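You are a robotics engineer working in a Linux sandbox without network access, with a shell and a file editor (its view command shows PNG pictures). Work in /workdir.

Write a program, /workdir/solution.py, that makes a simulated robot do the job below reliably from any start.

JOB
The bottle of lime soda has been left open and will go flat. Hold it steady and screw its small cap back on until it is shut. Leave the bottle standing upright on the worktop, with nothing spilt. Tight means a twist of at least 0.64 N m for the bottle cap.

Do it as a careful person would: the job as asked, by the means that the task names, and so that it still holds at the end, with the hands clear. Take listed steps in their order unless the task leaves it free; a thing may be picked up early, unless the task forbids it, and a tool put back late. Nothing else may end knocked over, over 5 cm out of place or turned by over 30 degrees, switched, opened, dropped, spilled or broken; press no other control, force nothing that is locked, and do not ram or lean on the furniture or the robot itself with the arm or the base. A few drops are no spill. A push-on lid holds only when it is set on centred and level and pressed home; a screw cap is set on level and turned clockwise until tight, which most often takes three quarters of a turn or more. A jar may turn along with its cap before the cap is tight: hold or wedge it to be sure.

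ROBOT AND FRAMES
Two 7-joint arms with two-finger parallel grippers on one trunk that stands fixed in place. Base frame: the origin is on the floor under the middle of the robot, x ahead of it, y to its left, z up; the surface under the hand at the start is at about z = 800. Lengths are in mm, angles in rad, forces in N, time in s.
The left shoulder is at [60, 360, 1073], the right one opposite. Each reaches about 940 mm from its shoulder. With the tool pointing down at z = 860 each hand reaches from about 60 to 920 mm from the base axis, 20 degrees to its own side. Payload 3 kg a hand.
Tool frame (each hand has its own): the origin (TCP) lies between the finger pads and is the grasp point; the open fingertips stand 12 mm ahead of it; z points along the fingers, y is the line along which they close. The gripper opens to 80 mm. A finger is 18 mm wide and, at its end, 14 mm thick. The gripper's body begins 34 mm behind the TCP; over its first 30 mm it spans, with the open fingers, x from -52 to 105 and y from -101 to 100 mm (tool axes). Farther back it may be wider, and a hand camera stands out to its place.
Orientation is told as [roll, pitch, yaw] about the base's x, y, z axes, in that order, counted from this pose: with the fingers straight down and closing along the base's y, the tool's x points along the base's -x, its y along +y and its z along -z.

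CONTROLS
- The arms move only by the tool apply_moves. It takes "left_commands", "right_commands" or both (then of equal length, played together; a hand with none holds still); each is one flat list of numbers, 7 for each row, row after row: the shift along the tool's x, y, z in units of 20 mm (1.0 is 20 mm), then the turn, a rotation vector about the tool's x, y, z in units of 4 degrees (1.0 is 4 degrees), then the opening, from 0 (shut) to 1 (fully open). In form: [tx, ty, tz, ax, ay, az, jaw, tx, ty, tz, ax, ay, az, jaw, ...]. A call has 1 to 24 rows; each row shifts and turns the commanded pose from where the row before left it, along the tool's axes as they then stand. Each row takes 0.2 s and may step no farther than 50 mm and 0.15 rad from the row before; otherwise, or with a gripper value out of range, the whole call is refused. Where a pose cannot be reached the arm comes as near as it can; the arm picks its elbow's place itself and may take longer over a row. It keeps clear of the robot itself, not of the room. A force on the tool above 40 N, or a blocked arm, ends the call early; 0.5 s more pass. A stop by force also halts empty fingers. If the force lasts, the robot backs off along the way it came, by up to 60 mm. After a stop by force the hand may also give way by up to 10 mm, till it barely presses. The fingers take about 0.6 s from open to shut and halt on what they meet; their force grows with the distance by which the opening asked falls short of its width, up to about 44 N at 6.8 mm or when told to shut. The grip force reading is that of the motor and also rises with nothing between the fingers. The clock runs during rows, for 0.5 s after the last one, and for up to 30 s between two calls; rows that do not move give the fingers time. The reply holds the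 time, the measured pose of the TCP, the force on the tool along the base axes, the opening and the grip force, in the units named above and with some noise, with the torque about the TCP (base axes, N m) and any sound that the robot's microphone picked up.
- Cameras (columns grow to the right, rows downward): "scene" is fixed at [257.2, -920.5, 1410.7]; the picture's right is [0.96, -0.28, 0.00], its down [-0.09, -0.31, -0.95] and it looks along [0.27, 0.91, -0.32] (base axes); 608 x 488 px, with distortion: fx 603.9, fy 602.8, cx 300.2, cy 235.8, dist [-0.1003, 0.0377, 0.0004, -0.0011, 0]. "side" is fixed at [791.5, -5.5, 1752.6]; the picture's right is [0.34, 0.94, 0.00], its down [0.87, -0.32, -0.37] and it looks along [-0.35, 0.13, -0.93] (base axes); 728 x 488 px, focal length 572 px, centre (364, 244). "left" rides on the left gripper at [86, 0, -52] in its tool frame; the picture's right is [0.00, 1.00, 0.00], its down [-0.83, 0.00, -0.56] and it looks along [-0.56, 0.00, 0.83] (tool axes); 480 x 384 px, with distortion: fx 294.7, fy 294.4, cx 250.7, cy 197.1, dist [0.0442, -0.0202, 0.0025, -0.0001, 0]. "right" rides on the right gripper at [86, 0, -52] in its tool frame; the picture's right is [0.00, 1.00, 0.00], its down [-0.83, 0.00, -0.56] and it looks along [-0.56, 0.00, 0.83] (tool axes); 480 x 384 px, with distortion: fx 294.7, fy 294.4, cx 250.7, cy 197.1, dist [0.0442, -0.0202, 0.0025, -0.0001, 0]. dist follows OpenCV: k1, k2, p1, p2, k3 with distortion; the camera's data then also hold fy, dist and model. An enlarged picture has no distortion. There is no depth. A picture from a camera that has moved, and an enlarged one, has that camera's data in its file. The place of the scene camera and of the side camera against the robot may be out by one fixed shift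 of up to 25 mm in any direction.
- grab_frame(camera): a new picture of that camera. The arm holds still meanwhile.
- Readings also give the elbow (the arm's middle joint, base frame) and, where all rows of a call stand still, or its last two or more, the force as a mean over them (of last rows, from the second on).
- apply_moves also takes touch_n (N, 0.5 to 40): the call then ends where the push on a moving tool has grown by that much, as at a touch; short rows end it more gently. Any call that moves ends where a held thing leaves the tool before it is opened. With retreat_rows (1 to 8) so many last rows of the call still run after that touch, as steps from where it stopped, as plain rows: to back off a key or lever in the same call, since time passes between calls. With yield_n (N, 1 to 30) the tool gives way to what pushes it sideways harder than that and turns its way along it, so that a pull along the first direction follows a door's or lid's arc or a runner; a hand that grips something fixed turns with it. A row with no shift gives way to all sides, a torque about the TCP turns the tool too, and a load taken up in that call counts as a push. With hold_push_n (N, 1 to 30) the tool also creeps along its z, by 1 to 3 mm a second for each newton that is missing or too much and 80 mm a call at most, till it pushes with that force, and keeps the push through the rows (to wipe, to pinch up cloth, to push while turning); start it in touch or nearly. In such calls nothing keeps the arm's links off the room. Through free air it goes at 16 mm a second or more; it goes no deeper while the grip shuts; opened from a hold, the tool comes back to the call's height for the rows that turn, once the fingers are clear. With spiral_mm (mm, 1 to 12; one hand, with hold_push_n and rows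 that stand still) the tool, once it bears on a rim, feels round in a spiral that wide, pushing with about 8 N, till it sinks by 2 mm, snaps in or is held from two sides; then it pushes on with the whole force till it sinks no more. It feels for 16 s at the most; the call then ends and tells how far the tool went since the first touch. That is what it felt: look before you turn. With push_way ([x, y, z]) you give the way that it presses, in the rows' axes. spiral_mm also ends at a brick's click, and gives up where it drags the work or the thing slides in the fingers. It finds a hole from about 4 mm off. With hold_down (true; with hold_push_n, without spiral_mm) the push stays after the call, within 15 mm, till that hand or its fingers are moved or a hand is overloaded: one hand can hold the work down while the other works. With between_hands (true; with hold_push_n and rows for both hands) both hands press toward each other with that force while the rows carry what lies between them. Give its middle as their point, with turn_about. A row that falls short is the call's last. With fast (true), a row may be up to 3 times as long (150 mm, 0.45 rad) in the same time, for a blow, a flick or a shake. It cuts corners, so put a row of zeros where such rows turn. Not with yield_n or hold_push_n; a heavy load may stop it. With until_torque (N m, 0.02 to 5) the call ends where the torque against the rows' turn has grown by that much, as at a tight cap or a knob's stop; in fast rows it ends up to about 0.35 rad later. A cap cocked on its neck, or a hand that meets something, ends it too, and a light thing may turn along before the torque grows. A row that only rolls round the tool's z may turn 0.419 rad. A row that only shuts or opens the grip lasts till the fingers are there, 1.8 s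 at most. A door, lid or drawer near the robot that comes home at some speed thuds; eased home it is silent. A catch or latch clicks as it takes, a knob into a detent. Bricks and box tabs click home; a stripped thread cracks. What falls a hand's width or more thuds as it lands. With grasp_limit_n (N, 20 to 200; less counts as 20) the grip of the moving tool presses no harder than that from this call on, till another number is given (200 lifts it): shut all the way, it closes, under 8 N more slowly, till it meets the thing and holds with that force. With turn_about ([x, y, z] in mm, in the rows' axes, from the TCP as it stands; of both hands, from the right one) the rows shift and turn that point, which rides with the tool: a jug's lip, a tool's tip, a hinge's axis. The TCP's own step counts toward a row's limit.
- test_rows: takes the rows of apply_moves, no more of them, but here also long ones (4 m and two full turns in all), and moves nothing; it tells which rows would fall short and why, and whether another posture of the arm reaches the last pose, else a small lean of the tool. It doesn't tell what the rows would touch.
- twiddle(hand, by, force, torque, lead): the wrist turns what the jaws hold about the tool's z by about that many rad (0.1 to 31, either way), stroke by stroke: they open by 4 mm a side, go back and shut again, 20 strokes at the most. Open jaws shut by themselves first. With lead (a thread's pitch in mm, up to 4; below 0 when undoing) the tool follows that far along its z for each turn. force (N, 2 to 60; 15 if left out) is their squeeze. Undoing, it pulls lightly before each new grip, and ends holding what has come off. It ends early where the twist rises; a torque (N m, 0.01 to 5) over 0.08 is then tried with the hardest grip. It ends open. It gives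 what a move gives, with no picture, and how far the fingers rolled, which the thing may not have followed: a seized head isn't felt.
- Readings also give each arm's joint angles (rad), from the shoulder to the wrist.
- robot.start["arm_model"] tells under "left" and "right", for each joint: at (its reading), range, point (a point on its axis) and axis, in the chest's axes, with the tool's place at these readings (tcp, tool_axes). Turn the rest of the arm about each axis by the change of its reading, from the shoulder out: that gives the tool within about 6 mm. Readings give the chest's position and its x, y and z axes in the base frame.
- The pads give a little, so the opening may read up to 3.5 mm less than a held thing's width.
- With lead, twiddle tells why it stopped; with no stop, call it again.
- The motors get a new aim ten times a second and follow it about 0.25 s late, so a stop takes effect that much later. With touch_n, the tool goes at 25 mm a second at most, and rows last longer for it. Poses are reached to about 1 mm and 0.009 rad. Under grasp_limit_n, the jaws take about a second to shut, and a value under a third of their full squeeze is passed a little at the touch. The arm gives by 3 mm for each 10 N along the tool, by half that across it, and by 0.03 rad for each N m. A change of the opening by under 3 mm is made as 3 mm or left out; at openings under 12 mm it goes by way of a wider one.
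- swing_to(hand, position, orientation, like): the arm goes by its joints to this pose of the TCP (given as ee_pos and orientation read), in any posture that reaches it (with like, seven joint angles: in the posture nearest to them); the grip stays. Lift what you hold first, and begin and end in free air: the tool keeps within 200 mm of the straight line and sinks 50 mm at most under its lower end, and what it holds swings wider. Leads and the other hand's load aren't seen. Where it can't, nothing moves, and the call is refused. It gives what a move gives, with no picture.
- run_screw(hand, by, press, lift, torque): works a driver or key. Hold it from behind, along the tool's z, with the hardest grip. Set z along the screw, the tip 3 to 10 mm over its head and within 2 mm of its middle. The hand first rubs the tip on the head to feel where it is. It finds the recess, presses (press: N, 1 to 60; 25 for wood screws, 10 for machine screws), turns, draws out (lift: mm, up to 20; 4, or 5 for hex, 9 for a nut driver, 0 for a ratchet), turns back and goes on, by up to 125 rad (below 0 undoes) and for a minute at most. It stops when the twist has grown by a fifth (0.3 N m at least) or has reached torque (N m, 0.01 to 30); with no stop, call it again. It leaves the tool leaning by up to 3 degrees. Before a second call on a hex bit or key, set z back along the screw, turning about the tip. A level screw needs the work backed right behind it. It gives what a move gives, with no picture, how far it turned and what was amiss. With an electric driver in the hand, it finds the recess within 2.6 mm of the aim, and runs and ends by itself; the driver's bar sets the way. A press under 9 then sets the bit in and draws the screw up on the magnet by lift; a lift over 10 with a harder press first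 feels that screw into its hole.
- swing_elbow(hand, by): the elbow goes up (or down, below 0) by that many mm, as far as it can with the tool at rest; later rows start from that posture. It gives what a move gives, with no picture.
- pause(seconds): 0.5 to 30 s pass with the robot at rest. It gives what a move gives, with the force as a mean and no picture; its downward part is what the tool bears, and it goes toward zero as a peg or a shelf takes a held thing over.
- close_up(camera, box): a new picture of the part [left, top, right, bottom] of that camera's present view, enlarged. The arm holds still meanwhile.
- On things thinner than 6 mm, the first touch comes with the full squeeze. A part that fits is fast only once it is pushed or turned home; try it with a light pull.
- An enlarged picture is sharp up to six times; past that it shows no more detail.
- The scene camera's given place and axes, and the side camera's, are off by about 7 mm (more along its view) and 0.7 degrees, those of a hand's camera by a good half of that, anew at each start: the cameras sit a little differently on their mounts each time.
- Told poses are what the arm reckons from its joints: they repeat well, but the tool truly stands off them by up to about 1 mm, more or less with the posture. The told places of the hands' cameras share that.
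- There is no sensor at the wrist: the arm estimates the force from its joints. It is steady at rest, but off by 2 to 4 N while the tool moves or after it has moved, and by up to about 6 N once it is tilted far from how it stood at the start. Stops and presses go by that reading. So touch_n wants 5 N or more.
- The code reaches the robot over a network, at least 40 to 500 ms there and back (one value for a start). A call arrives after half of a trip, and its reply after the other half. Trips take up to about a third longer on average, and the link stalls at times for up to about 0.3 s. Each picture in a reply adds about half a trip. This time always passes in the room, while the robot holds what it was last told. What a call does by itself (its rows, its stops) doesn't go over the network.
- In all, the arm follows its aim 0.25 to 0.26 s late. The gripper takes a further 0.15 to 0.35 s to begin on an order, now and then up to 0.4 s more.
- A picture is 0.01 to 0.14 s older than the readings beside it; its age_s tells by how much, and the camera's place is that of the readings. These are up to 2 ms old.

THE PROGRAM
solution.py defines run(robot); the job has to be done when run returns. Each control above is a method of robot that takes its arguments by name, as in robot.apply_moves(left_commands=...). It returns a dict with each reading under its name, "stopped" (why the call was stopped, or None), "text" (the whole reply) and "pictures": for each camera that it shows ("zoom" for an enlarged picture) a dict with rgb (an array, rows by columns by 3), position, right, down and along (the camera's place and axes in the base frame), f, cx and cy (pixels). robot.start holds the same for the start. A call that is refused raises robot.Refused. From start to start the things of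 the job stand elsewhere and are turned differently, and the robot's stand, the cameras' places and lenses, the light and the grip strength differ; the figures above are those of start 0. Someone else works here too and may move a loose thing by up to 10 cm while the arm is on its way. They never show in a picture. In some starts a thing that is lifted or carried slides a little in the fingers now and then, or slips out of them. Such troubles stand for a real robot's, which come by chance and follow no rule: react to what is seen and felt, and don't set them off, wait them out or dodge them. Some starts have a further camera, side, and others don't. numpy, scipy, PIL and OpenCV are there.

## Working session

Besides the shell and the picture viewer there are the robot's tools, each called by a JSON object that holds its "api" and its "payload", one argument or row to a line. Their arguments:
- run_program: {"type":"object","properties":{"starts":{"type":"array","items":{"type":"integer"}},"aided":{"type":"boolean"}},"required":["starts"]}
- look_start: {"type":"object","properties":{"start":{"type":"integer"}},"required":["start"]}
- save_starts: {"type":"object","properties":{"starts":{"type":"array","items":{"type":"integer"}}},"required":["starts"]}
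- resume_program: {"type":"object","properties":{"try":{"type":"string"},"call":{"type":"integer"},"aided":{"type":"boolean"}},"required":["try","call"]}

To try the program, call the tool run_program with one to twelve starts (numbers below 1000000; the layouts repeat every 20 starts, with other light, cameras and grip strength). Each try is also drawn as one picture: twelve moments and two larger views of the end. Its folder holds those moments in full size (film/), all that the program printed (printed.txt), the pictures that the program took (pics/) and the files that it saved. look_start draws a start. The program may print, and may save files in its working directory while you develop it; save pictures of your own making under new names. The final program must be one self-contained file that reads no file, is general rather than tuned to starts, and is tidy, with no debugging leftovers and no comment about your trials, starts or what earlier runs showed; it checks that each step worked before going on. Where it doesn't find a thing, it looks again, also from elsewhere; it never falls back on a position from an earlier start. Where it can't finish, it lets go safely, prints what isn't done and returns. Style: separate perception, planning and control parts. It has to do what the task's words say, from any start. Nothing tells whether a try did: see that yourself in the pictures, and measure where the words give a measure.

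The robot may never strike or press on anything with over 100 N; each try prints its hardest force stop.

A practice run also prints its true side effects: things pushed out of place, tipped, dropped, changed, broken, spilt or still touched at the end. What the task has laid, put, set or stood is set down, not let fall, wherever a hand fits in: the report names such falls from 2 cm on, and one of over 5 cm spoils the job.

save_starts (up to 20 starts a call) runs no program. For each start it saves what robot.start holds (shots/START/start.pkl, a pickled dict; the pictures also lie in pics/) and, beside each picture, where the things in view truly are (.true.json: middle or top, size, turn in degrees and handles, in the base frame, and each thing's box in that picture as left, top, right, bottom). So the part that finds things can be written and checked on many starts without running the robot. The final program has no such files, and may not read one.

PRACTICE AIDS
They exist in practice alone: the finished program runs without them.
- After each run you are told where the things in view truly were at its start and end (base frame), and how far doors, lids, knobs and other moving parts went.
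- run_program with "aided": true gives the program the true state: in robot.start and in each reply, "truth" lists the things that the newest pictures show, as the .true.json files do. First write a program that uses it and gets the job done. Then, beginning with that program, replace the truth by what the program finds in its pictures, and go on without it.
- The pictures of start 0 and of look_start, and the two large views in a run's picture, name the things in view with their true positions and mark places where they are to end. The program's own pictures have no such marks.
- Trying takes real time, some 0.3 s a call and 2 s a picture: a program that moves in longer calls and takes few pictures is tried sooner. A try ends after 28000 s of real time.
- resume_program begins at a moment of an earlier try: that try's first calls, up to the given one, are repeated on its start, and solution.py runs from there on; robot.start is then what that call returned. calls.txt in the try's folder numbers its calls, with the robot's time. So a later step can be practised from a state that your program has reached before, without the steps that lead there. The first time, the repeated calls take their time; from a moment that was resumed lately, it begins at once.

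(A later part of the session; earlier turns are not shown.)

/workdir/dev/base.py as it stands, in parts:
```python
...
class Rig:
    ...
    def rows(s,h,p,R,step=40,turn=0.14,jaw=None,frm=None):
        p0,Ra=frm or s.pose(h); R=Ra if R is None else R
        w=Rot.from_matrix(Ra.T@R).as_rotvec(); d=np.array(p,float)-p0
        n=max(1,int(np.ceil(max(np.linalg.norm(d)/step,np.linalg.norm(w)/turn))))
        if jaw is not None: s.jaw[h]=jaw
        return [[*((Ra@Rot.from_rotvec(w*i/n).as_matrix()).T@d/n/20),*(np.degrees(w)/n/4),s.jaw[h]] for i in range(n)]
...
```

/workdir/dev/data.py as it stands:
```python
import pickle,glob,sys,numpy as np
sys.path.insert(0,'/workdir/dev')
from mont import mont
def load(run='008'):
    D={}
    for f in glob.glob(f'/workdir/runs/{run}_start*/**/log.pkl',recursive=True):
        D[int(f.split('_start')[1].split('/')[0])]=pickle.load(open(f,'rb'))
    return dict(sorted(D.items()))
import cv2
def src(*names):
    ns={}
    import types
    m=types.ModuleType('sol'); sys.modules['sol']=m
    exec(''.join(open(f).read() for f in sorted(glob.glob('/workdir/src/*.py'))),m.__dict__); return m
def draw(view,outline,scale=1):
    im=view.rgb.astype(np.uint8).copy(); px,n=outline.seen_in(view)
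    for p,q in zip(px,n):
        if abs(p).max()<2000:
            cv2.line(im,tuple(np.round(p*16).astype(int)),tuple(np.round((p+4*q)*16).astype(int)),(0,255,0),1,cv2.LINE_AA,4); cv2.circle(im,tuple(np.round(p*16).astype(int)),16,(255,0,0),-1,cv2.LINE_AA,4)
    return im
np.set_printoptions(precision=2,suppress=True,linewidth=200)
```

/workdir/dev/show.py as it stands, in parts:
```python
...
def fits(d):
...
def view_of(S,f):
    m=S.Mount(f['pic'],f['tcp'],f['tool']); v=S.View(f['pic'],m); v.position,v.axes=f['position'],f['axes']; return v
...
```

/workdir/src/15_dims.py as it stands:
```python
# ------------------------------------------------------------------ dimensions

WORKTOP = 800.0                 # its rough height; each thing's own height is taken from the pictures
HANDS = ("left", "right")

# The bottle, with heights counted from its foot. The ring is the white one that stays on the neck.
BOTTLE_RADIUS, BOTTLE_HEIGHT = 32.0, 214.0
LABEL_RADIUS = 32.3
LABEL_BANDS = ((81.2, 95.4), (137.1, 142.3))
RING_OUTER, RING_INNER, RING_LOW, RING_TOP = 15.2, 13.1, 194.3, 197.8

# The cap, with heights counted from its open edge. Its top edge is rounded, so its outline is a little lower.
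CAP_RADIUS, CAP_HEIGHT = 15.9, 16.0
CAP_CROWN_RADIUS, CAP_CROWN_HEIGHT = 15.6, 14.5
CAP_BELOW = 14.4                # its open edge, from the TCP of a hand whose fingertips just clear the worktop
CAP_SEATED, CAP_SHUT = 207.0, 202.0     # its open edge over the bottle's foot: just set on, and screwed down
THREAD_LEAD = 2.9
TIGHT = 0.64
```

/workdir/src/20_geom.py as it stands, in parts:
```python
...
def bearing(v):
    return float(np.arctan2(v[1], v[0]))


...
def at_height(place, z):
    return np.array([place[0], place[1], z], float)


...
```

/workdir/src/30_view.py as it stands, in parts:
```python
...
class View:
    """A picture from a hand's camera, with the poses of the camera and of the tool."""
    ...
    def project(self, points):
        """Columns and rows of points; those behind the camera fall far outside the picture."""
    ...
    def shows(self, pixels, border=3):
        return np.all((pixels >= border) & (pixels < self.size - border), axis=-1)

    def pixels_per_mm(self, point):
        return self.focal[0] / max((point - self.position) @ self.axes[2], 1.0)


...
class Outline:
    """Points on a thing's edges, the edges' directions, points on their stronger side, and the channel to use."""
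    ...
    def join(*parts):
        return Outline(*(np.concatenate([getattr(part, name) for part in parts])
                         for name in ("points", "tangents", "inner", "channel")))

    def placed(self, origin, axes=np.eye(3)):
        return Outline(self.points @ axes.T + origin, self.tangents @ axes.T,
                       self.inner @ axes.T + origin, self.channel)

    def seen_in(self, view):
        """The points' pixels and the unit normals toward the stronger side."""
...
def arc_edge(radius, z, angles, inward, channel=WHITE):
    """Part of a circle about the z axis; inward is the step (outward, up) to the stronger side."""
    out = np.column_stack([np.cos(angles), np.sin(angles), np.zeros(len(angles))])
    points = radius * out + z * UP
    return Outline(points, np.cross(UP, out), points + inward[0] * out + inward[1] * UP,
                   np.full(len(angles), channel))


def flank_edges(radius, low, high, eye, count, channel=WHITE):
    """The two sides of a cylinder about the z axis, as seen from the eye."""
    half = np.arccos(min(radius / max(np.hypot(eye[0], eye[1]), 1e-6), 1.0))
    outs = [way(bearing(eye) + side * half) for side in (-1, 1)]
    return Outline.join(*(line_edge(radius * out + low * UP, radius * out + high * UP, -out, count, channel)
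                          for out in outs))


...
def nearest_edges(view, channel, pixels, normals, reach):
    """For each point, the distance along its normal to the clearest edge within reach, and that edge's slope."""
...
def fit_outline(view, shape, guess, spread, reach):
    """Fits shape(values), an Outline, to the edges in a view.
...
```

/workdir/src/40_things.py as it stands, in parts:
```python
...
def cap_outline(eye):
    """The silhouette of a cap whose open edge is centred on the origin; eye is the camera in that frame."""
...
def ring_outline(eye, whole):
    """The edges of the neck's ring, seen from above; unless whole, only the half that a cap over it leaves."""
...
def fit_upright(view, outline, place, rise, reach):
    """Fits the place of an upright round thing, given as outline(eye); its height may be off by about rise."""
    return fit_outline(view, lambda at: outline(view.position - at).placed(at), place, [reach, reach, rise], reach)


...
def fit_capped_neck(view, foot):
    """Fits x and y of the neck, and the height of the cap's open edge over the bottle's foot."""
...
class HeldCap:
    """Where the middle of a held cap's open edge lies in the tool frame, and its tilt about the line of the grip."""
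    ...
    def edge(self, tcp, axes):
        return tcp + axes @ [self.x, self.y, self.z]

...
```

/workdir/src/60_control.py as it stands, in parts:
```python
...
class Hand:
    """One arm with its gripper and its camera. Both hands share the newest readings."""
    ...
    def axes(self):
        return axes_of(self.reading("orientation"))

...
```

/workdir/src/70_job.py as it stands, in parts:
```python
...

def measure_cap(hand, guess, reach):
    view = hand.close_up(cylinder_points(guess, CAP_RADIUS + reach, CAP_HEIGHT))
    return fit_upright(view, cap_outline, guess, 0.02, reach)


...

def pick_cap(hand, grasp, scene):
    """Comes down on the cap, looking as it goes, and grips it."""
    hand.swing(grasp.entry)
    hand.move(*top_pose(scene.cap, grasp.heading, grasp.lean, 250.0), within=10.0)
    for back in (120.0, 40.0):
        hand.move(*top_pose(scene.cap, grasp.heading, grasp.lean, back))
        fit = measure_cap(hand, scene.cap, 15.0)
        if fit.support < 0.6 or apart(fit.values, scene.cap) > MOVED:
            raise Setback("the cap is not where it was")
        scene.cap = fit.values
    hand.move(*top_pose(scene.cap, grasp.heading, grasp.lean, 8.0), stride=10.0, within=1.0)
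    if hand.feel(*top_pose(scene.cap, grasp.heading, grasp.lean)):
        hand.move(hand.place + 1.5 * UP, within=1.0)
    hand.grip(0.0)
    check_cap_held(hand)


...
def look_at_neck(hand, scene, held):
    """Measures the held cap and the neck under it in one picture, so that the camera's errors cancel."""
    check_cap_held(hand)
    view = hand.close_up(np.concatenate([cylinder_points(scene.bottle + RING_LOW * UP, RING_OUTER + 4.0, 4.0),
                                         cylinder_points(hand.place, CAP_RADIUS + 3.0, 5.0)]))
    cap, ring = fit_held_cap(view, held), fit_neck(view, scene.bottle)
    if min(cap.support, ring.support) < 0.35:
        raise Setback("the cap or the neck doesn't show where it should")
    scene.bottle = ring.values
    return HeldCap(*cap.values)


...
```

```bash
cd /workdir; cat dev/t7.py
```

```text
from data import *
import json,time
S=src(); D=load()
def pose(d,h): return np.array(d[h+'_ee_pos']),S.Rotation.from_euler('xyz',d[h+'_orientation']).as_matrix()@S.FINGERS_DOWN
class Fake:
    def __init__(s,cap): s.c=cap; s.th=[(cap+[150,0,0],50),(cap+[136,296,0],45),(cap+[413,-12,0],90),(cap+[277,-337,0],120),(cap+[200,600,0],110)]
    def gap(s,p): return np.maximum(np.min([S.apart(p,c)-r for c,r in s.th],0),0)
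    def room(s,p): return np.maximum(np.minimum(s.gap(p),np.asarray(p)[...,0]-(s.c[0]-200)),0)
for i in range(20):
    d=pickle.load(open(f'shots/{i}/start.pkl','rb')); T={}
    for f in glob.glob(f'shots/{i}/pics/*.true.json'):
        for t in json.load(open(f))['things']: T[t['name']]=np.array(t['centre'])
    if 'bottle cap' not in T:
        v=S.View(d['pictures']['right']); T['bottle cap']=min((c for c in S.spot_caps(v)),key=lambda c:S.apart(c,[705,-80])); T['bottle cap'][:2]=np.round((T['bottle cap'][:2]-30)/50)*50+[30,30]; T['bottle cap'][1]=np.round((T['bottle cap'][1]+30)/50)*50-30
    L,R=S.ArmModel(d,'left'),S.ArmModel(d,'right'); cap=S.at_height(T['bottle cap'],800); b=S.at_height(T['bottle of lime soda'],800)
    sc=S.Scene(b,cap,Fake(cap)); t0=time.time()
    c=S.plan_capping(L,R,b,sc); t1=time.time(); k=S.plan_new_place(L,R,sc); t2=time.time()
    print(i,b[:2],cap[:2],f'{t1-t0:.1f} {t2-t1:.1f}s')
    if c: 
        P=L.forward(c.hold.joints)[2]
        print('    cap',round(c.cost),'hold',round(np.degrees(c.hold.heading)),round(c.hold.cost),c.hold.joints,'elbow',P[3].round(),'wrist',P[4].round(),'pick',round(np.degrees(c.pick.heading)),round(c.pick.cost))
    if k: print('    carry',round(k.cost),k.arm.side,round(np.degrees(k.grasp.heading)),round(k.grasp.cost),[(p[:2].round().tolist(),round(np.degrees(h))) for p,h in k.stations],k.grasp.joints)
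```

{"api": "run_program", "payload": {
  "starts": [0,1,2,4,8,15],
  "aided": true
}}

```text
start 0: the program ran to its end; ended at 179 s after 137 calls; force stops 0; side effects: none; picture: runs/018_start0/film.png
truly, at the start (base frame, mm): bottle of lime soda middle [578.0, 144.0, 907.0], turned -95.0 degrees
truly, at the end (base frame, mm): bottle of lime soda middle [577.0, 145.0, 907.0], turned -93.0 degrees; bottle cap middle [577.0, 145.0, 1010.0], turned 122.0 degrees
truly, parts that move: kitchen scale tare button slides from 0 (shut) to 2 (open) mm: -0 at the start, -0 to -0 on the way, -0 at the end; kettle switch turns from 0 (shut) to 14 (open) degrees: 0 at the start, 0 to 0 on the way, 0 at the end; electric kettle lid turns from 0 (shut) to 82 (open) degrees: -0 at the start, -0 to -0 on the way, -0 at the end; top drawer slides from 0 (shut) to 360 (open) mm: 0 at the start, 0 to 0 on the way, 0 at the end; middle drawer slides from 0 (shut) to 360 (open) mm: 0 at the start, 0 to 0 on the way, 0 at the end
plan [577.47 146.72] [730.58 -78.03 800.  ] 59 None
seat [  0.15  -0.16 207.2 ] [-0.22 -0.01 14.4  -0.  ]
stroke 4.20 False -0.01 [ 577.7  145.  1019.4] 44.2
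stroke 4.20 False -0.02 [ 577.8  144.7 1017. ] 43.7
stroke 0.69 True -0.47 [ 578.8  144.8 1016.1] 44.3
tw -0.06 0.12[-93,129] 0.34 0.43[-94,127] 0.46 0.66[-94,125] 0.64 0.54[-94,124] 0.49 0.56[-94,122] 0.65 0.49[-94,123] 0.55 0.58[-94,121] 0.64 0.77[-94,120] hold 21.5 [58.1] Fz 1.3
capped Fit(values=array([577.66, 145.43, 201.08]), support=0.9574468085106383)
twist 1.0

start 1: the program ran to its end; ended at 197 s after 173 calls; force stops 0; side effects: none; picture: runs/018_start1/film.png
truly, at the start (base frame, mm): bottle of lime soda middle [695.0, 121.0, 907.0], turned 148.0 degrees; bottle cap middle [680.0, -80.0, 808.0], turned 0.0 degrees
truly, at the end (base frame, mm): bottle of lime soda middle [590.0, 84.0, 907.0], turned 147.0 degrees; bottle cap middle [590.0, 84.0, 1010.0], turned 121.0 degrees
truly, parts that move: kettle switch turns from 0 (shut) to 14 (open) degrees: 0 at the start, 0 to 0 on the way, 0 at the end; top drawer slides from 0 (shut) to 360 (open) mm: 0 at the start, 0 to 0 on the way, 0 at the end; kitchen scale tare button slides from 0 (shut) to 2 (open) mm: -0 at the start, -0 to -0 on the way, -0 at the end; electric kettle lid turns from 0 (shut) to 82 (open) degrees: -0 at the start, -0 to -0 on the way, -0 at the end; middle drawer slides from 0 (shut) to 360 (open) mm: 0 at the start, 0 to 0 on the way, 0 at the end
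plan [692.93 121.32] [679.47 -80.87 800.  ] None (122, -1, array([590.,  80.]))
seat [ -0.26   0.48 214.2 ] [-0.06  0.09 14.4  -0.  ]
seat [ -0.6    0.11 207.2 ] [-0.05  0.09 14.4  -0.  ]
stroke 0.34 True 0.21 [ 592.    81.7 1020.9] 46.0
tw 0.28 0.30[160,-63] 0.32 0.26[160,-66] 0.28 0.25[160,-70] 0.14 0.15[160,-73] 0.20 0.20[160,-76] 0.17 0.18[160,-80] 0.16 0.16[160,-83] 0.25 0.30[160,-87] hold 20.9 [58.7] Fz 0.9
stroke 4.37 False 0.03 [ 591.5   81.6 1018. ] 46.0
stroke 3.77 True -0.17 [ 591.2   82.2 1015.9] 45.5
tw 0.19 0.24[159,139] 0.32 0.31[159,137] 0.34 0.41[159,135] 0.42 0.31[157,131] 0.25 0.41[155,129] 0.15 0.24[151,125] 0.16 0.13[148,121] 0.22 0.56[145,118] hold 21.5 [58.7, 58.3, 58.7, 58.3, 58.0, 57.2, 56.9] Fz -1.2
capped Fit(values=array([593.86,  81.07, 200.8 ]), support=0.7978723404255319)
twist 1.0

start 2: the program ran to its end; ended at 150 s after 121 calls; force stops 0; side effects: none; picture: runs/018_start2/film.png
truly, at the start (base frame, mm): bottle of lime soda middle [670.0, 70.0, 907.0], turned 48.0 degrees; bottle cap middle [680.0, -130.0, 808.0], turned 0.0 degrees; glass mug middle [816.0, 166.0, 847.0], turned 118.0 degrees; kitchen scale tare button middle [844.0, 385.0, 819.0], slid to -0.0 (shut 0.0, open 2.0)
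truly, at the end (base frame, mm): bottle of lime soda middle [669.0, 68.0, 907.0], turned 48.0 degrees; bottle cap middle [669.0, 68.0, 1010.0], turned -171.0 degrees; glass mug middle [816.0, 166.0, 847.0], turned 118.0 degrees
truly, parts that move: kitchen scale tare button slides from 0 (shut) to 2 (open) mm: -0 at the start, -0 to -0 on the way, -0 at the end; kettle switch turns from 0 (shut) to 14 (open) degrees: 0 at the start, 0 to 0 on the way, 0 at the end; electric kettle lid turns from 0 (shut) to 82 (open) degrees: -0 at the start, -0 to -0 on the way, -0 at the end; top drawer slides from 0 (shut) to 360 (open) mm: 0 at the start, 0 to 0 on the way, 0 at the end; middle drawer slides from 0 (shut) to 360 (open) mm: 0 at the start, 0 to 0 on the way, 0 at the end
plan [668.18  70.49] [ 679.67 -131.12  800.  ] 91 (124, -1, array([590.,  80.]))
seat [  0.21   0.2  206.7 ] [-1.02 -0.08 14.4  -0.  ]
stroke 4.22 False 0.06 [ 669.    69.2 1018.4] 45.8
stroke 4.23 False -0.20 [ 669.2   69.8 1016.2] 45.6
stroke 0.50 True -0.14 [ 670.4   67.9 1015.7] 45.9
tw 0.11 0.39[48,-160] 0.38 0.49[48,-163] 0.63 0.74[47,-165] 0.76 0.71[47,-168] 0.79 0.76[47,-170] 0.89 1.03[47,-172] 1.01 1.06[47,-173] 1.10 1.16[47,-174] hold 20.9 [57.3] Fz 2.1
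capped Fit(values=array([669.32,  68.42, 201.68]), support=0.776595744680851)
twist 1.0

start 4: the program ran to its end; ended at 155 s after 126 calls; force stops 0; side effects: none; picture: runs/018_start4/film.png
truly, at the start (base frame, mm): bottle of lime soda middle [628.0, 44.0, 907.0], turned 44.0 degrees
truly, at the end (base frame, mm): bottle of lime soda middle [628.0, 46.0, 907.0], turned 35.0 degrees; bottle cap middle [628.0, 46.0, 1010.0], turned 134.0 degrees
truly, parts that move: kitchen scale tare button slides from 0 (shut) to 2 (open) mm: -0 at the start, -0 to -0 on the way, -0 at the end; top drawer slides from 0 (shut) to 360 (open) mm: 0 at the start, 0 to 0 on the way, 0 at the end; kettle switch turns from 0 (shut) to 14 (open) degrees: 0 at the start, 0 to 0 on the way, 0 at the end; middle drawer slides from 0 (shut) to 360 (open) mm: 0 at the start, 0 to 0 on the way, 0 at the end
plan [625.51  44.71] [729.91 -81.2  800.  ] 21 None
seat [  0.34   0.25 207.2 ] [-0.09 -0.04 14.4  -0.  ]
stroke 4.23 False 0.07 [ 629.9   45.1 1020.6] 46.9
stroke 4.24 False 0.05 [ 628.5   45.8 1019.1] 47.6
stroke 0.48 True -0.19 [ 630.1   45.3 1018.3] 46.5
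tw 0.11 0.44[42,148] 0.46 0.52[40,145] 0.33 0.41[37,143] 0.47 0.47[35,140] 0.54 0.71[34,138] 0.73 0.80[34,135] 0.88 0.89[34,133] 0.90 0.97[34,132] hold 21.2 [58.7, 58.0, 57.8, 57.6] Fz -1.8
capped Fit(values=array([629.08,  46.73, 200.97]), support=0.9361702127659575)
twist 1.0

start 8: the program ran to its end; ended at 236 s after 170 calls; force stops 0; side effects: none; picture: runs/018_start8/film.png
truly, at the start (base frame, mm): bottle of lime soda middle [601.0, 177.0, 907.0], turned 29.0 degrees; bottle cap middle [730.0, -80.0, 808.0], turned 0.0 degrees
truly, at the end (base frame, mm): bottle of lime soda middle [600.0, 177.0, 907.0], turned 28.0 degrees; bottle cap middle [600.0, 177.0, 1010.0], turned 119.0 degrees
truly, parts that move: kitchen scale tare button slides from 0 (shut) to 2 (open) mm: -0 at the start, -0 to -0 on the way, -0 at the end; kettle switch turns from 0 (shut) to 14 (open) degrees: 0 at the start, 0 to 0 on the way, 0 at the end; electric kettle lid turns from 0 (shut) to 82 (open) degrees: -0 at the start, -0 to -0 on the way, -0 at the end; top drawer slides from 0 (shut) to 360 (open) mm: 0 at the start, 0 to 0 on the way, 0 at the end; middle drawer slides from 0 (shut) to 360 (open) mm: 0 at the start, 0 to 0 on the way, 0 at the end
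plan [598.6  179.02] [727.88 -77.52 800.  ] 39 None
seat [ -0.44  -0.1  207.1 ] [ 0.47  0.06 14.4  -0.  ]
stroke 2.86 True 0.10 [ 599.7  177.5 1020.1] 45.3
tw 0.02 0.00[30,143] -0.02 0.18[30,140] 0.03 -0.00[30,136] 0.02 0.02[30,133] hold 21.4 [58.7, 58.8] Fz -1.1
stroke 0.97 True -0.02 [ 600.5  176.9 1018.6] 45.2
tw 0.02 -0.16[30,73] -0.12 -0.11[30,70] 0.01 0.00[30,66] 0.06 0.10[30,62] hold 21.2 [58.7] Fz 3.2
stroke 4.40 False 0.02 [ 600.7  177.4 1017.5] 45.4
stroke 0.35 True 0.03 [ 601.   176.7 1017.7] 44.7
tw 0.21 0.18[30,136] 0.32 0.27[30,133] 0.53 0.54[30,130] 0.66 0.75[29,126] 0.64 0.84[29,124] 0.91 1.00[29,122] 0.99 1.01[28,119] 1.03 1.01[27,117] hold 21.9 [58.7, 58.8, 58.7, 58.8, 58.9] Fz -1.2
capped Fit(values=array([600.93, 177.33, 200.72]), support=0.9361702127659575)
twist 1.0

start 15: the program ran to its end; ended at 152 s after 126 calls; force stops 0; side effects: none; picture: runs/018_start15/film.png
truly, at the start (base frame, mm): bottle of lime soda middle [550.0, 110.0, 907.0], turned -171.0 degrees; bottle cap middle [680.0, -80.0, 808.0], turned 0.0 degrees; coaster middle [830.0, -80.0, 803.0], turned 10.0 degrees
truly, at the end (base frame, mm): bottle of lime soda middle [548.0, 112.0, 907.0], turned 174.0 degrees; bottle cap middle [548.0, 112.0, 1010.0], turned 106.0 degrees
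truly, parts that move: kitchen scale tare button slides from 0 (shut) to 2 (open) mm: -0 at the start, -0 to -0 on the way, -0 at the end; kettle switch turns from 0 (shut) to 14 (open) degrees: 0 at the start, 0 to 0 on the way, 0 at the end; electric kettle lid turns from 0 (shut) to 82 (open) degrees: -0 at the start, -0 to -0 on the way, -0 at the end; top drawer slides from 0 (shut) to 360 (open) mm: 0 at the start, 0 to 0 on the way, 0 at the end; middle drawer slides from 0 (shut) to 360 (open) mm: 0 at the start, 0 to 0 on the way, 0 at the end
plan [550.95 108.75] [682.19 -84.18 800.  ] 17 None
seat [ -0.01   0.   207.7 ] [ 1.07 -0.01 14.4  -0.  ]
stroke 4.24 False -0.04 [ 549.7  110.3 1020.4] 61.1
stroke 4.26 False 0.01 [ 550.   109.4 1018.5] 61.8
stroke 0.75 True -0.19 [ 550.   110.5 1017.9] 61.6
tw 0.09 0.32[176,115] 0.49 0.49[176,111] 0.48 0.58[175,109] 0.54 0.61[175,107] 0.59 0.64[173,105] 0.69 0.70[173,104] 0.77 0.64[173,104] 0.62 0.60[173,104] hold 21.7 [57.5, 57.7] Fz 1.1
capped Fit(values=array([549.72, 112.15, 200.32]), support=0.9148936170212766)
twist 1.0
```

```bash
cd /workdir; cat > dev/t11.py <<'E'
from show import *
S=src()
for d in sorted(glob.glob('/workdir/runs/01[78]_start*')):
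    for f in fits(d):
        if 'fit_held_cap' in f['who']:
            v=view_of(S,f)
            def shape(values):
                cap=S.HeldCap(*values); edge,own=cap.edge(v.tcp,v.tool),cap.axes(v.tool)
                return S.cap_outline((v.position-edge)@own).placed(edge,own)
            g=S.fit_outline(v,shape,[0,0,14.4,0],[3,1,3,0.1],5.); t=f['T']['bottle cap']
            print(d[-11:],f['n'],f['values'][:2],round(f['support'],2),'free',g.values*[1,1,1,57.3],round(g.support,2),'truth z',round(v.tcp[2]-t['centre'][2]+8,1),t['tilt'],end=' | ')
        if 'fit_neck' in f['who']:
            v=view_of(S,f); g=S.fit_upright(v,lambda e:S.ring_outline(e,False),f['values'],3,3.)
            print(f['values'][:2],round(f['support'],2),g.values,round(g.support,2),f['T']['bottle of lime soda']['centre'][:2],f['T']['bottle of lime soda']['tilt'])
E
python3 dev/t11.py
cat > dev/t12.py <<'E'
from show import *
S=src()
for d in sorted(glob.glob('/workdir/runs/018_start*'))+['/workdir/runs/017_start2']:
    L=pickle.load(open(d+'/log.pkl','rb')); st=dict(L['start']); hands={n:S.Hand(None,st,n) for n in S.HANDS}; T={}; out=[]
    for e in L['log']:
        if e['kind']=='fit':
            if 'fit_mount_error' in e['who'] and hands[cam].mount.support==0: hands[cam].mount.error=e['values']; hands[cam].mount.support=1
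            continue
        cam=e['kw'].get('camera'); t=e['reply'].get('truth') or []
        for x in (t['things'] if isinstance(t,dict) else t): T[x['name']]=x
        if e['name']=='close_up' and e['who'][1]!='close_up':
            v=S.View(e['reply']['pictures']['zoom'],hands[cam].mount); foot=S.at_height(T['bottle of lime soda']['centre'],800)
            if v.shows(v.project(foot+205*S.UP),45):
                out.append((cam[0],'bottle cap' in T and T['bottle cap']['centre'][2]>900,round(S.fit_capped_neck(v,foot).support,2),round(S.fit_upright(v,lambda e:S.ring_outline(e,True),foot,0.02,6.).support,2)))
    print(d[-11:],out)
E
python3 dev/t12.py
```

```text
/017_start1 63 [0.36 0.15] 0.61 free [-0.11  0.03 14.31 -2.22] 0.84 truth z 15.1 0 | [592.59 141.72] 0.9 [592.66 141.85 799.76] 0.92 [591.0, 141.0] 0
/017_start1 65 [ 0.34 -0.1 ] 0.59 free [-0.25  0.03 14.38 -2.41] 0.88 truth z 14.8 0 | [592.52 141.71] 0.94 [592.87 142.   799.42] 0.9 [591.0, 141.0] 0
017_start15 53 [-1.08 -0.04] 0.69 free [-1.43 -0.02 14.72 -2.16] 0.78 truth z 14.4 0 | [550.3  109.85] 0.96 [550.31 109.87 799.96] 0.96 [549.0, 110.0] 0
017_start15 55 [-1.16 -0.05] 0.81 free [-1.42 -0.02 14.67 -1.96] 0.8 truth z 14.6 0 | [550.66 110.03] 0.96 [550.62 110.   800.06] 0.96 [549.0, 110.0] 0
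/017_start2 45 [-0.08 -0.08] 0.55 free [-0.15 -0.09 13.96 -2.23] 0.8 truth z 14.5 0 | [668.68  70.68] 0.98 [667.35  69.5  802.89] 0.98 [668.0, 70.0] 0
/017_start2 47 [-0.15 -0.09] 0.52 free [-0.05 -0.11 13.87 -1.84] 0.8 truth z 13.6 0 | [669.15  70.24] 0.9 [667.53  69.39 802.32] 0.94 [668.0, 70.0] 0
/018_start0 52 [-0.12  0.08] 0.52 free [-0.5   0.01 14.21 -2.41] 0.77 truth z 14.1 0 | [578.55 145.16] 1.0 [577.42 143.97 802.76] 0.98 [577.0, 144.0] 0
/018_start0 54 [-0.22 -0.01] 0.56 free [-0.46  0.02 14.18 -2.03] 0.78 truth z 14.3 0 | [578.12 145.05] 0.92 [577.02 143.7  802.2 ] 0.92 [577.0, 144.0] 0
/018_start1 61 [-0.05  0.01] 0.67 free [-0.5   0.04 14.35 -2.1 ] 0.81 truth z 14.6 0 | [592.09  81.44] 0.96 [591.91  81.31 800.36] 0.96 [591.0, 81.0] 0
/018_start1 63 [-0.06  0.09] 0.61 free [-0.39  0.06 14.27 -1.81] 0.84 truth z 14.6 0 | [592.42  81.81] 1.0 [592.24  81.7  800.26] 1.0 [591.0, 81.0] 0
/018_start1 69 [-0.05  0.09] 0.55 free [-0.48  0.05 14.31 -1.98] 0.84 truth z 14.8 0 | [592.27  81.68] 1.0 [592.41  81.81 799.99] 1.0 [591.0, 81.0] 0
018_start15 40 [1.02 0.09] 0.81 free [ 0.04  0.01 15.07 -2.35] 0.8 truth z 14.4 0 | [549.23 109.77] 0.96 [549.06 109.62 800.37] 0.96 [548.0, 110.0] 0
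018_start15 42 [ 1.07 -0.01] 0.83 free [ 0.09  0.03 15.02 -2.06] 0.84 truth z 14.6 0 | [549.63 109.75] 0.98 [549.45 109.62 800.34] 0.96 [548.0, 110.0] 0
/018_start2 42 [-0.94 -0.11] 0.55 free [-0.95 -0.1  13.89 -2.25] 0.77 truth z 14.2 1 | [669.81  69.3 ] 1.0 [668.64  68.38 802.55] 0.98 [669.0, 69.0] 0
/018_start2 44 [-1.02 -0.08] 0.48 free [-0.83 -0.12 13.79 -1.79] 0.75 truth z 13.7 1 | [669.83  69.12] 0.96 [668.35  68.24 802.28] 0.94 [669.0, 69.0] 0
/018_start4 41 [-0.08 -0.03] 0.67 free [-0.44  0.03 14.21 -2.22] 0.92 truth z 14.3 0 | [628.94  45.02] 0.98 [628.29  44.55 801.39] 0.98 [628.0, 45.0] 0
/018_start4 43 [-0.09 -0.04] 0.61 free [-0.49  0.07 14.22 -2.26] 0.88 truth z 14.7 0 | [629.33  45.07] 0.98 [628.54  44.58 801.18] 0.96 [628.0, 45.0] 0
/018_start8 52 [0.44 0.13] 0.86 free [-0.09  0.   14.6  -2.01] 0.86 truth z 14.2 0 | [600.27 176.96] 0.98 [599.82 176.55 801.04] 0.96 [600.0, 177.0] 0
/018_start8 54 [0.47 0.06] 0.84 free [-0.06  0.02 14.54 -1.89] 0.89 truth z 14.5 0 | [600.59 177.13] 0.98 [599.9  176.58 801.25] 0.98 [600.0, 177.0] 0
/018_start0 [('l', False, 0.61, 1.0), ('l', False, 0.62, 0.92), ('r', True, 0.6, 0.74), ('r', True, 0.45, 0.72), ('r', True, 0.91, 0.38)]
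/018_start1 [('l', False, 0.71, 0.95), ('r', True, 0.56, 0.62), ('r', True, 0.55, 0.68), ('r', True, 0.53, 0.67), ('r', True, 0.8, 0.37)]
018_start15 [('l', False, 0.56, 0.99), ('l', False, 0.53, 0.97), ('r', True, 0.56, 0.63), ('r', True, 0.45, 0.67), ('r', True, 0.85, 0.41)]
/018_start2 [('l', False, 0.69, 0.92), ('r', True, 0.61, 0.72), ('r', True, 0.48, 0.74), ('r', True, 0.78, 0.34)]
/018_start4 [('l', False, 0.49, 0.92), ('l', False, 0.5, 0.96), ('r', True, 0.59, 0.66), ('r', True, 0.48, 0.67), ('r', True, 0.93, 0.38)]
/018_start8 [('l', False, 0.64, 1.0), ('l', False, 0.67, 0.89), ('r', True, 0.66, 0.63), ('r', True, 0.49, 0.66), ('r', True, 0.94, 0.37)]
/017_start2 [('l', False, 0.66, 0.91), ('r', True, 0.59, 0.68), ('r', True, 0.44, 0.75), ('r', True, 0.31, 0.43), ('l', True, 0.97, 0.49)]
```

```bash
cd /workdir; cat > dev/ba2.py <<'E'
from show import *
from scipy.optimize import least_squares
S=src(); obs=[]
def outline(eye,p):
    Re,Rf,Rc,Hc=p
    half=np.arccos(min(Rf/max(np.hypot(eye[0],eye[1]),1e-6),1.0)); b=S.bearing(eye)
    near=b+np.linspace(-1,1,24)*(half-0.15); far=b+np.pi+np.linspace(-1,1,28)*(np.pi-half-0.1)
    return S.Outline.join(S.arc_edge(Re,0.0,near,(-1.0,0.5)),S.arc_edge(Rc,Hc,far,(-1.0,-0.5)),S.flank_edges(Rf,3.0,12.0,eye,6))
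def placed(o,x,p):
    v=o['v']
    if o['held']:
        cap=S.HeldCap(x[0],x[1],x[2],0); edge,own=cap.edge(v.tcp,v.tool),cap.axes(v.tool)
        return outline((v.position-edge)@own,p).placed(edge,own)
    return outline(v.position-x,p).placed(x)
p0=np.array([15.9,15.9,15.6,14.5])
for d in sorted(glob.glob('/workdir/runs/018_start*')):
    for f in fits(d):
        held='fit_held_cap' in f['who']
        if held or ('measure_cap' in f['who'] and 'pick_cap' in f['who']):
            o=dict(v=view_of(S,f),held=held,x=f['values'][:3].copy(),name=d[-7:]); obs.append(o)
p=p0
for it in range(3):
    for o in obs:
        ol=placed(o,o['x'],p); px,n=ol.seen_in(o['v']); off,sl=S.nearest_edges(o['v'],ol.channel,px,n,6.0 if it==0 else 4.0)
        o['e'],o['n'],o['w']=px+off[:,None]*n,n,np.sqrt(np.clip(sl/20,0,1))/o['v'].pixels_per_mm(ol.points.mean(0))
    def res(a):
        r=[]
        for i,o in enumerate(obs):
            x=a[4+3*i:7+3*i]; r+=[o['w']*np.sum((o['v'].project(placed(o,x,a[:4]).points)-o['e'])*o['n'],1),[(x[2]-(14.4 if o['held'] else 800))*0.5]]
        return np.concatenate(r)
    a=least_squares(res,np.r_[p,np.concatenate([o['x'] for o in obs])],loss='soft_l1',f_scale=0.15,max_nfev=12).x; p=a[:4]
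    for i,o in enumerate(obs): o['x']=a[4+3*i:7+3*i]
    print(p)
r=res(a).reshape(len(obs),-1)
for held in(True,False):
    m=np.array([o['held']==held for o in obs]); print(held,np.median(r[m],0).round(2)); print([o['x'].round(1).tolist() for o in obs if o['held']==held])
E
time python3 dev/ba2.py
```

```text
[15.58 15.72 15.37 15.49]
[15.59 15.74 15.33 15.53]
[15.6  15.75 15.31 15.55]
True [ 0.09  0.04  0.04  0.03  0.04  0.04  0.03  0.04  0.04  0.04  0.02  0.04  0.01  0.04  0.03  0.03  0.04  0.05  0.04  0.03  0.02  0.03  0.07  0.07  0.   -0.37 -0.13 -0.13 -0.03  0.01  0.04  0.05  0.04
  0.05  0.04  0.04  0.05  0.03  0.04  0.03  0.04  0.03  0.06  0.04  0.04  0.04  0.04  0.   -0.09 -0.12 -0.14 -0.22 -0.44 -0.52 -0.34 -0.28 -0.1  -0.07 -0.37 -0.44 -0.41 -0.06 -0.34 -0.34  0.29]
[[-0.2, -0.0, 14.8], [-0.3, -0.0, 14.8], [-0.3, 0.1, 15.0], [-0.4, 0.1, 15.0], [-0.4, 0.1, 15.0], [0.5, 0.1, 15.5], [0.4, 0.0, 15.6], [-0.7, -0.1, 14.5], [-0.8, -0.1, 14.5], [0.1, -0.0, 14.7], [-0.1, 0.0, 14.7], [0.1, 0.0, 15.2], [0.1, 0.0, 15.2]]
False [ 0.12  0.04 -0.   -0.04 -0.04 -0.04 -0.06 -0.08 -0.11 -0.08 -0.08 -0.08 -0.08 -0.07 -0.09 -0.08 -0.08 -0.06 -0.08 -0.04 -0.03 -0.02  0.04  0.12  0.31  0.18  0.13  0.03  0.01  0.   -0.02 -0.04 -0.04
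 -0.05 -0.07 -0.09 -0.05 -0.07 -0.09 -0.05 -0.08 -0.06 -0.09 -0.05 -0.04 -0.02 -0.    0.01  0.03  0.1   0.17  0.29  0.16  0.16  0.13  0.12  0.15  0.08  0.13  0.12  0.12  0.12  0.12  0.14  0.06]
[[729.9, -80.0, 800.7], [729.9, -80.1, 800.0], [679.5, -79.2, 800.3], [679.7, -79.3, 800.0], [680.3, -80.7, 800.2], [680.7, -80.7, 799.8], [680.0, -128.9, 800.8], [680.0, -129.3, 799.8], [729.6, -80.2, 800.3], [729.8, -80.2, 799.8], [729.1, -80.1, 800.5], [729.7, -80.3, 799.7]]
real	0m9.956s
user	0m11.217s
sys	0m0.155s
```

```bash
cd /workdir; sed -i 's/^CAP_RADIUS, CAP_HEIGHT = .*/CAP_RADIUS, CAP_HEIGHT = 15.7, 16.0/; s/^CAP_CROWN_RADIUS, CAP_CROWN_HEIGHT = .*/CAP_CROWN_RADIUS, CAP_CROWN_HEIGHT = 15.35, 15.5/' src/15_dims.py
cat > dev/t13.py <<'E'
from show import *
S=src(); rows=[]
for d in sorted(sum([glob.glob('/workdir/runs/'+a) for a in sys.argv[1:]],[])):
    for f in fits(d):
        if 'fit_held_cap' in f['who']:
            v=view_of(S,f)
            def shape(values):
                cap=S.HeldCap(*values); edge,own=cap.edge(v.tcp,v.tool),cap.axes(v.tool)
                return S.cap_outline((v.position-edge)@own).placed(edge,own)
            a=S.fit_outline(v,shape,[0,0,14.4,0],[3,1,0.02,0.001],5.); b=S.fit_outline(v,shape,[0,0,14.4,0],[3,1,2,0.1],5.)
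        if 'fit_neck' in f['who']:
            T=f['T']; true=np.subtract(T['bottle cap']['centre'],T['bottle of lime soda']['centre'])
            e=[((S.HeldCap(*g.values).edge(v.tcp,v.tool)-f['values']-true)@v.tool)[:2] for g in(a,b)]
            rows.append([int(d.split('start')[1]),*e[0],a.support,*e[1],b.support,b.values[2],b.values[3]*57.3])
R=np.array(rows)
for s in np.unique(R[:,0]): print(R[R[:,0]==s].mean(0))
print(R.mean(0),R.std(0))
E
python3 dev/t13.py '01[278]_start*'
```

```text
[ 0.    1.59 -0.01  0.8   0.96  0.01  0.84 14.89 -0.43]
[ 1.    1.73  0.88  0.86  0.92  0.96  0.91 14.94 -0.62]
[ 2.    1.2   0.24  0.85  0.87  0.24  0.87 14.62 -0.45]
[ 4.    1.15  0.56  0.92  0.42  0.75  0.9  14.87 -0.42]
[ 8.    0.96  0.69  0.72 -0.07  0.58  0.95 15.32 -0.35]
[15.    1.88  1.    0.62  0.5   0.66  0.84 15.53 -0.34]
[ 5.8   1.57  0.7   0.78  0.68  0.64  0.88 15.08 -0.46] [6.06 0.52 0.42 0.13 0.46 0.42 0.04 0.35 0.23]
```

```bash
cd /workdir; sed -i 's/^RING_OUTER, RING_INNER, RING_LOW, RING_TOP = .*/RING_OUTER, RING_INNER, RING_LOW, RING_TOP = 15.2, 13.1, 195.2, 198.7/' src/15_dims.py
cat > dev/t14.py <<'E'
from show import *
S=src()
for d in sorted(glob.glob('/workdir/runs/018_start*')):
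    f=[f for f in fits(d) if 'fit_capped_neck' in f['who']][-1]
    v=view_of(S,f); foot=S.at_height(f['values'],800)
    c=S.fit_upright(v,S.cap_outline,foot+202*S.UP,0.02,3.); c2=S.fit_upright(v,S.cap_outline,foot+202*S.UP,3,3.)
    r=S.fit_upright(v,lambda e:S.arc_edge(S.RING_OUTER,S.RING_LOW,S.bearing(e)+np.linspace(-1.2,1.2,30),(-1,0.5)),foot,0.02,3.)
    print(d[-7:],((c.values-r.values)@v.tool)[:2],round(c.support,2),round(r.support,2),c2.values[2],S.fit_capped_neck(v,foot),f['T']['bottle cap']['centre'],f['T']['bottle of lime soda']['centre'])
E
python3 dev/t14.py; sed -i "s/            T=f\['T'\]; true=/            f['values']=S.fit_neck(view_of(S,f),f['values']).values; T=f['T']; true=/" dev/t13.py; python3 dev/t13.py '01[278]_start*'; python3 dev/calls.py 018_start1 59 76 | cut -c1-200
```

```text
_start0 [ 1.5  -0.71] 0.72 1.0 1002.3649893757527 Fit(values=array([577.55, 145.37, 200.57]), support=0.9148936170212766) [577.0, 145.0, 1010.0] [577.0, 145.0, 907.0]
_start1 [1.66 2.48] 0.81 0.97 1001.719929511371 Fit(values=array([593.43,  80.77, 200.92]), support=0.9042553191489362) [593.0, 80.0, 1010.0] [591.0, 82.0, 908.0]
start15 [1.32 1.34] 0.61 0.93 1000.4904923881663 Fit(values=array([549.38, 111.77, 200.37]), support=0.8617021276595744) [548.0, 112.0, 1010.0] [548.0, 112.0, 907.0]
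_start2 [ 0.94 -0.16] 0.7 1.0 1000.8059192721277 Fit(values=array([669.59,  68.6 , 200.73]), support=0.851063829787234) [669.0, 68.0, 1010.0] [669.0, 68.0, 907.0]
_start4 [ 1.69 -0.03] 0.66 1.0 1000.8337495066396 Fit(values=array([628.89,  46.5 , 200.59]), support=0.9361702127659575) [628.0, 46.0, 1010.0] [628.0, 46.0, 907.0]
_start8 [1.1  0.29] 0.61 1.0 1000.6400837011495 Fit(values=array([600.62, 177.12, 200.54]), support=0.9574468085106383) [600.0, 177.0, 1010.0] [600.0, 177.0, 907.0]
[ 0.    0.94  0.08  0.8   0.31  0.09  0.84 14.89 -0.43]
[ 1.    1.03  0.84  0.86  0.22  0.92  0.91 14.94 -0.62]
[ 2.    0.57  0.22  0.85  0.24  0.23  0.87 14.62 -0.45]
[ 4.    0.53  0.54  0.92 -0.2   0.73  0.9  14.87 -0.42]
[ 8.    0.38  0.62  0.72 -0.65  0.51  0.95 15.32 -0.35]
[15.    1.23  0.97  0.62 -0.15  0.63  0.84 15.53 -0.34]
[ 5.8   0.91  0.67  0.78  0.02  0.62  0.88 15.08 -0.46] [6.06 0.52 0.4  0.13 0.45 0.39 0.04 0.35 0.23]
59 69.8 r move<seat_cap<<module> 10 {} [679.6, -79.6, 1063.7] [-0.002, 0.0, 0.164] F [1.2, -0.7, -0.8] T [0.05, -0.19, -0.05] w 30.2 45.5   
60 72.2 r move<seat_cap<<module> 8 {} [590.7, 81.3, 1063.9] [0.0, 0.002, 0.689] F [1.2, -1.3, -0.6] T [0.07, -0.14, -0.22] w 30.2 45.3   
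61 close_up part_view<close_up<look_at_neck [('bottle o', [591.0, 81.0, 907.0], 160.0, 0), ('bottle c', [591.0, 81.0, 1057.0], 30.0, 0)]
      fit fit_held_cap look_at_neck [-0.05  0.01 14.4  -0.  ] 0.67
      fit fit_upright fit_neck [592.09  81.44 800.  ] 0.96
62 73.8 r move<seat_cap<<module> 3 {} [592.7, 81.1, 1037.6] [0.0, 0.002, 0.687] F [0.9, -0.6, 0.3] T [0.06, -0.08, 0.04] w 30.2 46.1   
63 close_up part_view<close_up<look_at_neck [('bottle o', [591.0, 81.0, 907.0], 160.0, 0), ('bottle c', [593.0, 81.0, 1031.0], 30.0, 0)]
      fit fit_held_cap look_at_neck [-0.06  0.09 14.4  -0.  ] 0.61
      fit fit_upright fit_neck [592.42  81.81 800.2 ] 1.0
64 75.1 r move<seat_cap<<module> 1 {} [591.9, 82.3, 1031.6] [0.0, 0.002, 0.687] F [1.0, -0.2, 0.0] T [0.11, -0.21, 0.03] w 30.2 46.2   
65 75.9 r move<seat_cap<<module> 1 {} [593.2, 81.0, 1031.1] [0.0, 0.002, 0.687] F [0.8, -0.6, -0.2] T [0.11, -0.17, 0.04] w 30.2 46.2   
66 76.7 r move<seat_cap<<module> 1 {} [592.2, 82.0, 1031.4] [0.0, 0.002, 0.687] F [0.7, -0.1, -0.5] T [0.08, -0.24, 0.02] w 30.2 46.0   
67 78.3 r feel<seat_cap<<module> 8 {'touch_n': 6.0} [592.2, 82.2, 1028.6] [0.0, 0.002, 0.687] F [0.8, -0.3, 0.0] T [0.12, -0.15, 0.06] w 30.2 46.0  stopped in row 5 (right hand): the force on the tool
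68 79.3 r move<seat_cap<<module> 2 {} [592.0, 82.3, 1033.9] [0.0, 0.002, 0.687] F [1.1, -0.5, -0.6] T [0.02, -0.16, 0.1] w 30.2 45.6   
69 close_up part_view<close_up<look_at_neck [('bottle o', [591.0, 81.0, 907.0], 160.0, 0), ('bottle c', [592.0, 82.0, 1027.0], 30.0, 0)]
      fit fit_held_cap look_at_neck [-0.05  0.09 14.4  -0.  ] 0.55
      fit fit_upright fit_neck [592.27  81.68 800.2 ] 1.0
70 80.6 r move<seat_cap<<module> 1 {} [592.8, 81.5, 1031.4] [0.0, 0.002, 0.687] F [1.4, -0.3, -0.9] T [-0.01, -0.16, 0.08] w 30.2 46.0   
71 82.8 r feel<seat_cap<<module> 7 {'touch_n': 6.0} [591.7, 81.7, 1021.8] [0.0, 0.002, 0.687] F [1.0, 0.2, 0.3] T [-0.05, -0.05, 0.13] w 30.2 45.6  stopped in row 7 (right hand): the force on the tool
72 85.8 r roll<<module><_run_code 12 {'hold_push_n': 5.0} [591.6, 81.1, 1021.2] [-0.002, 0.0, -0.509] F [-0.2, -1.2, 5.6] T [0.06, 0.04, -0.13] w 30.2 45.7   
73 87.4 r grip<grip_on_neck<screw_cap 1 {'grasp_limit_n': 200.0} [591.5, 80.9, 1021.2] [-0.002, 0.0, -0.508] F [0.8, -1.1, 0.1] T [0.15, -0.09, -0.14] w 48.2 0.1   
74 88.2 r grip<grip_on_neck<screw_cap 1 {} [591.5, 80.9, 1021.2] [-0.002, 0.0, -0.508] F [0.7, -1.1, 0.1] T [0.13, -0.09, -0.14] w 48.2 0.1   
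75 89.0 r move<grip_on_neck<screw_cap 1 {} [593.0, 82.4, 1021.5] [-0.002, 0.0, -0.508] F [0.7, -0.9, 0.4] T [0.09, -0.18, -0.14] w 48.2 0.0   
76 89.8 r move<grip_on_neck<screw_cap 1 {} [592.2, 81.8, 1024.4] [-0.002, 0.0, -0.508] F [1.1, -0.2, -0.3] T [0.02, -0.05, -0.18] w 48.2 0.0   
```

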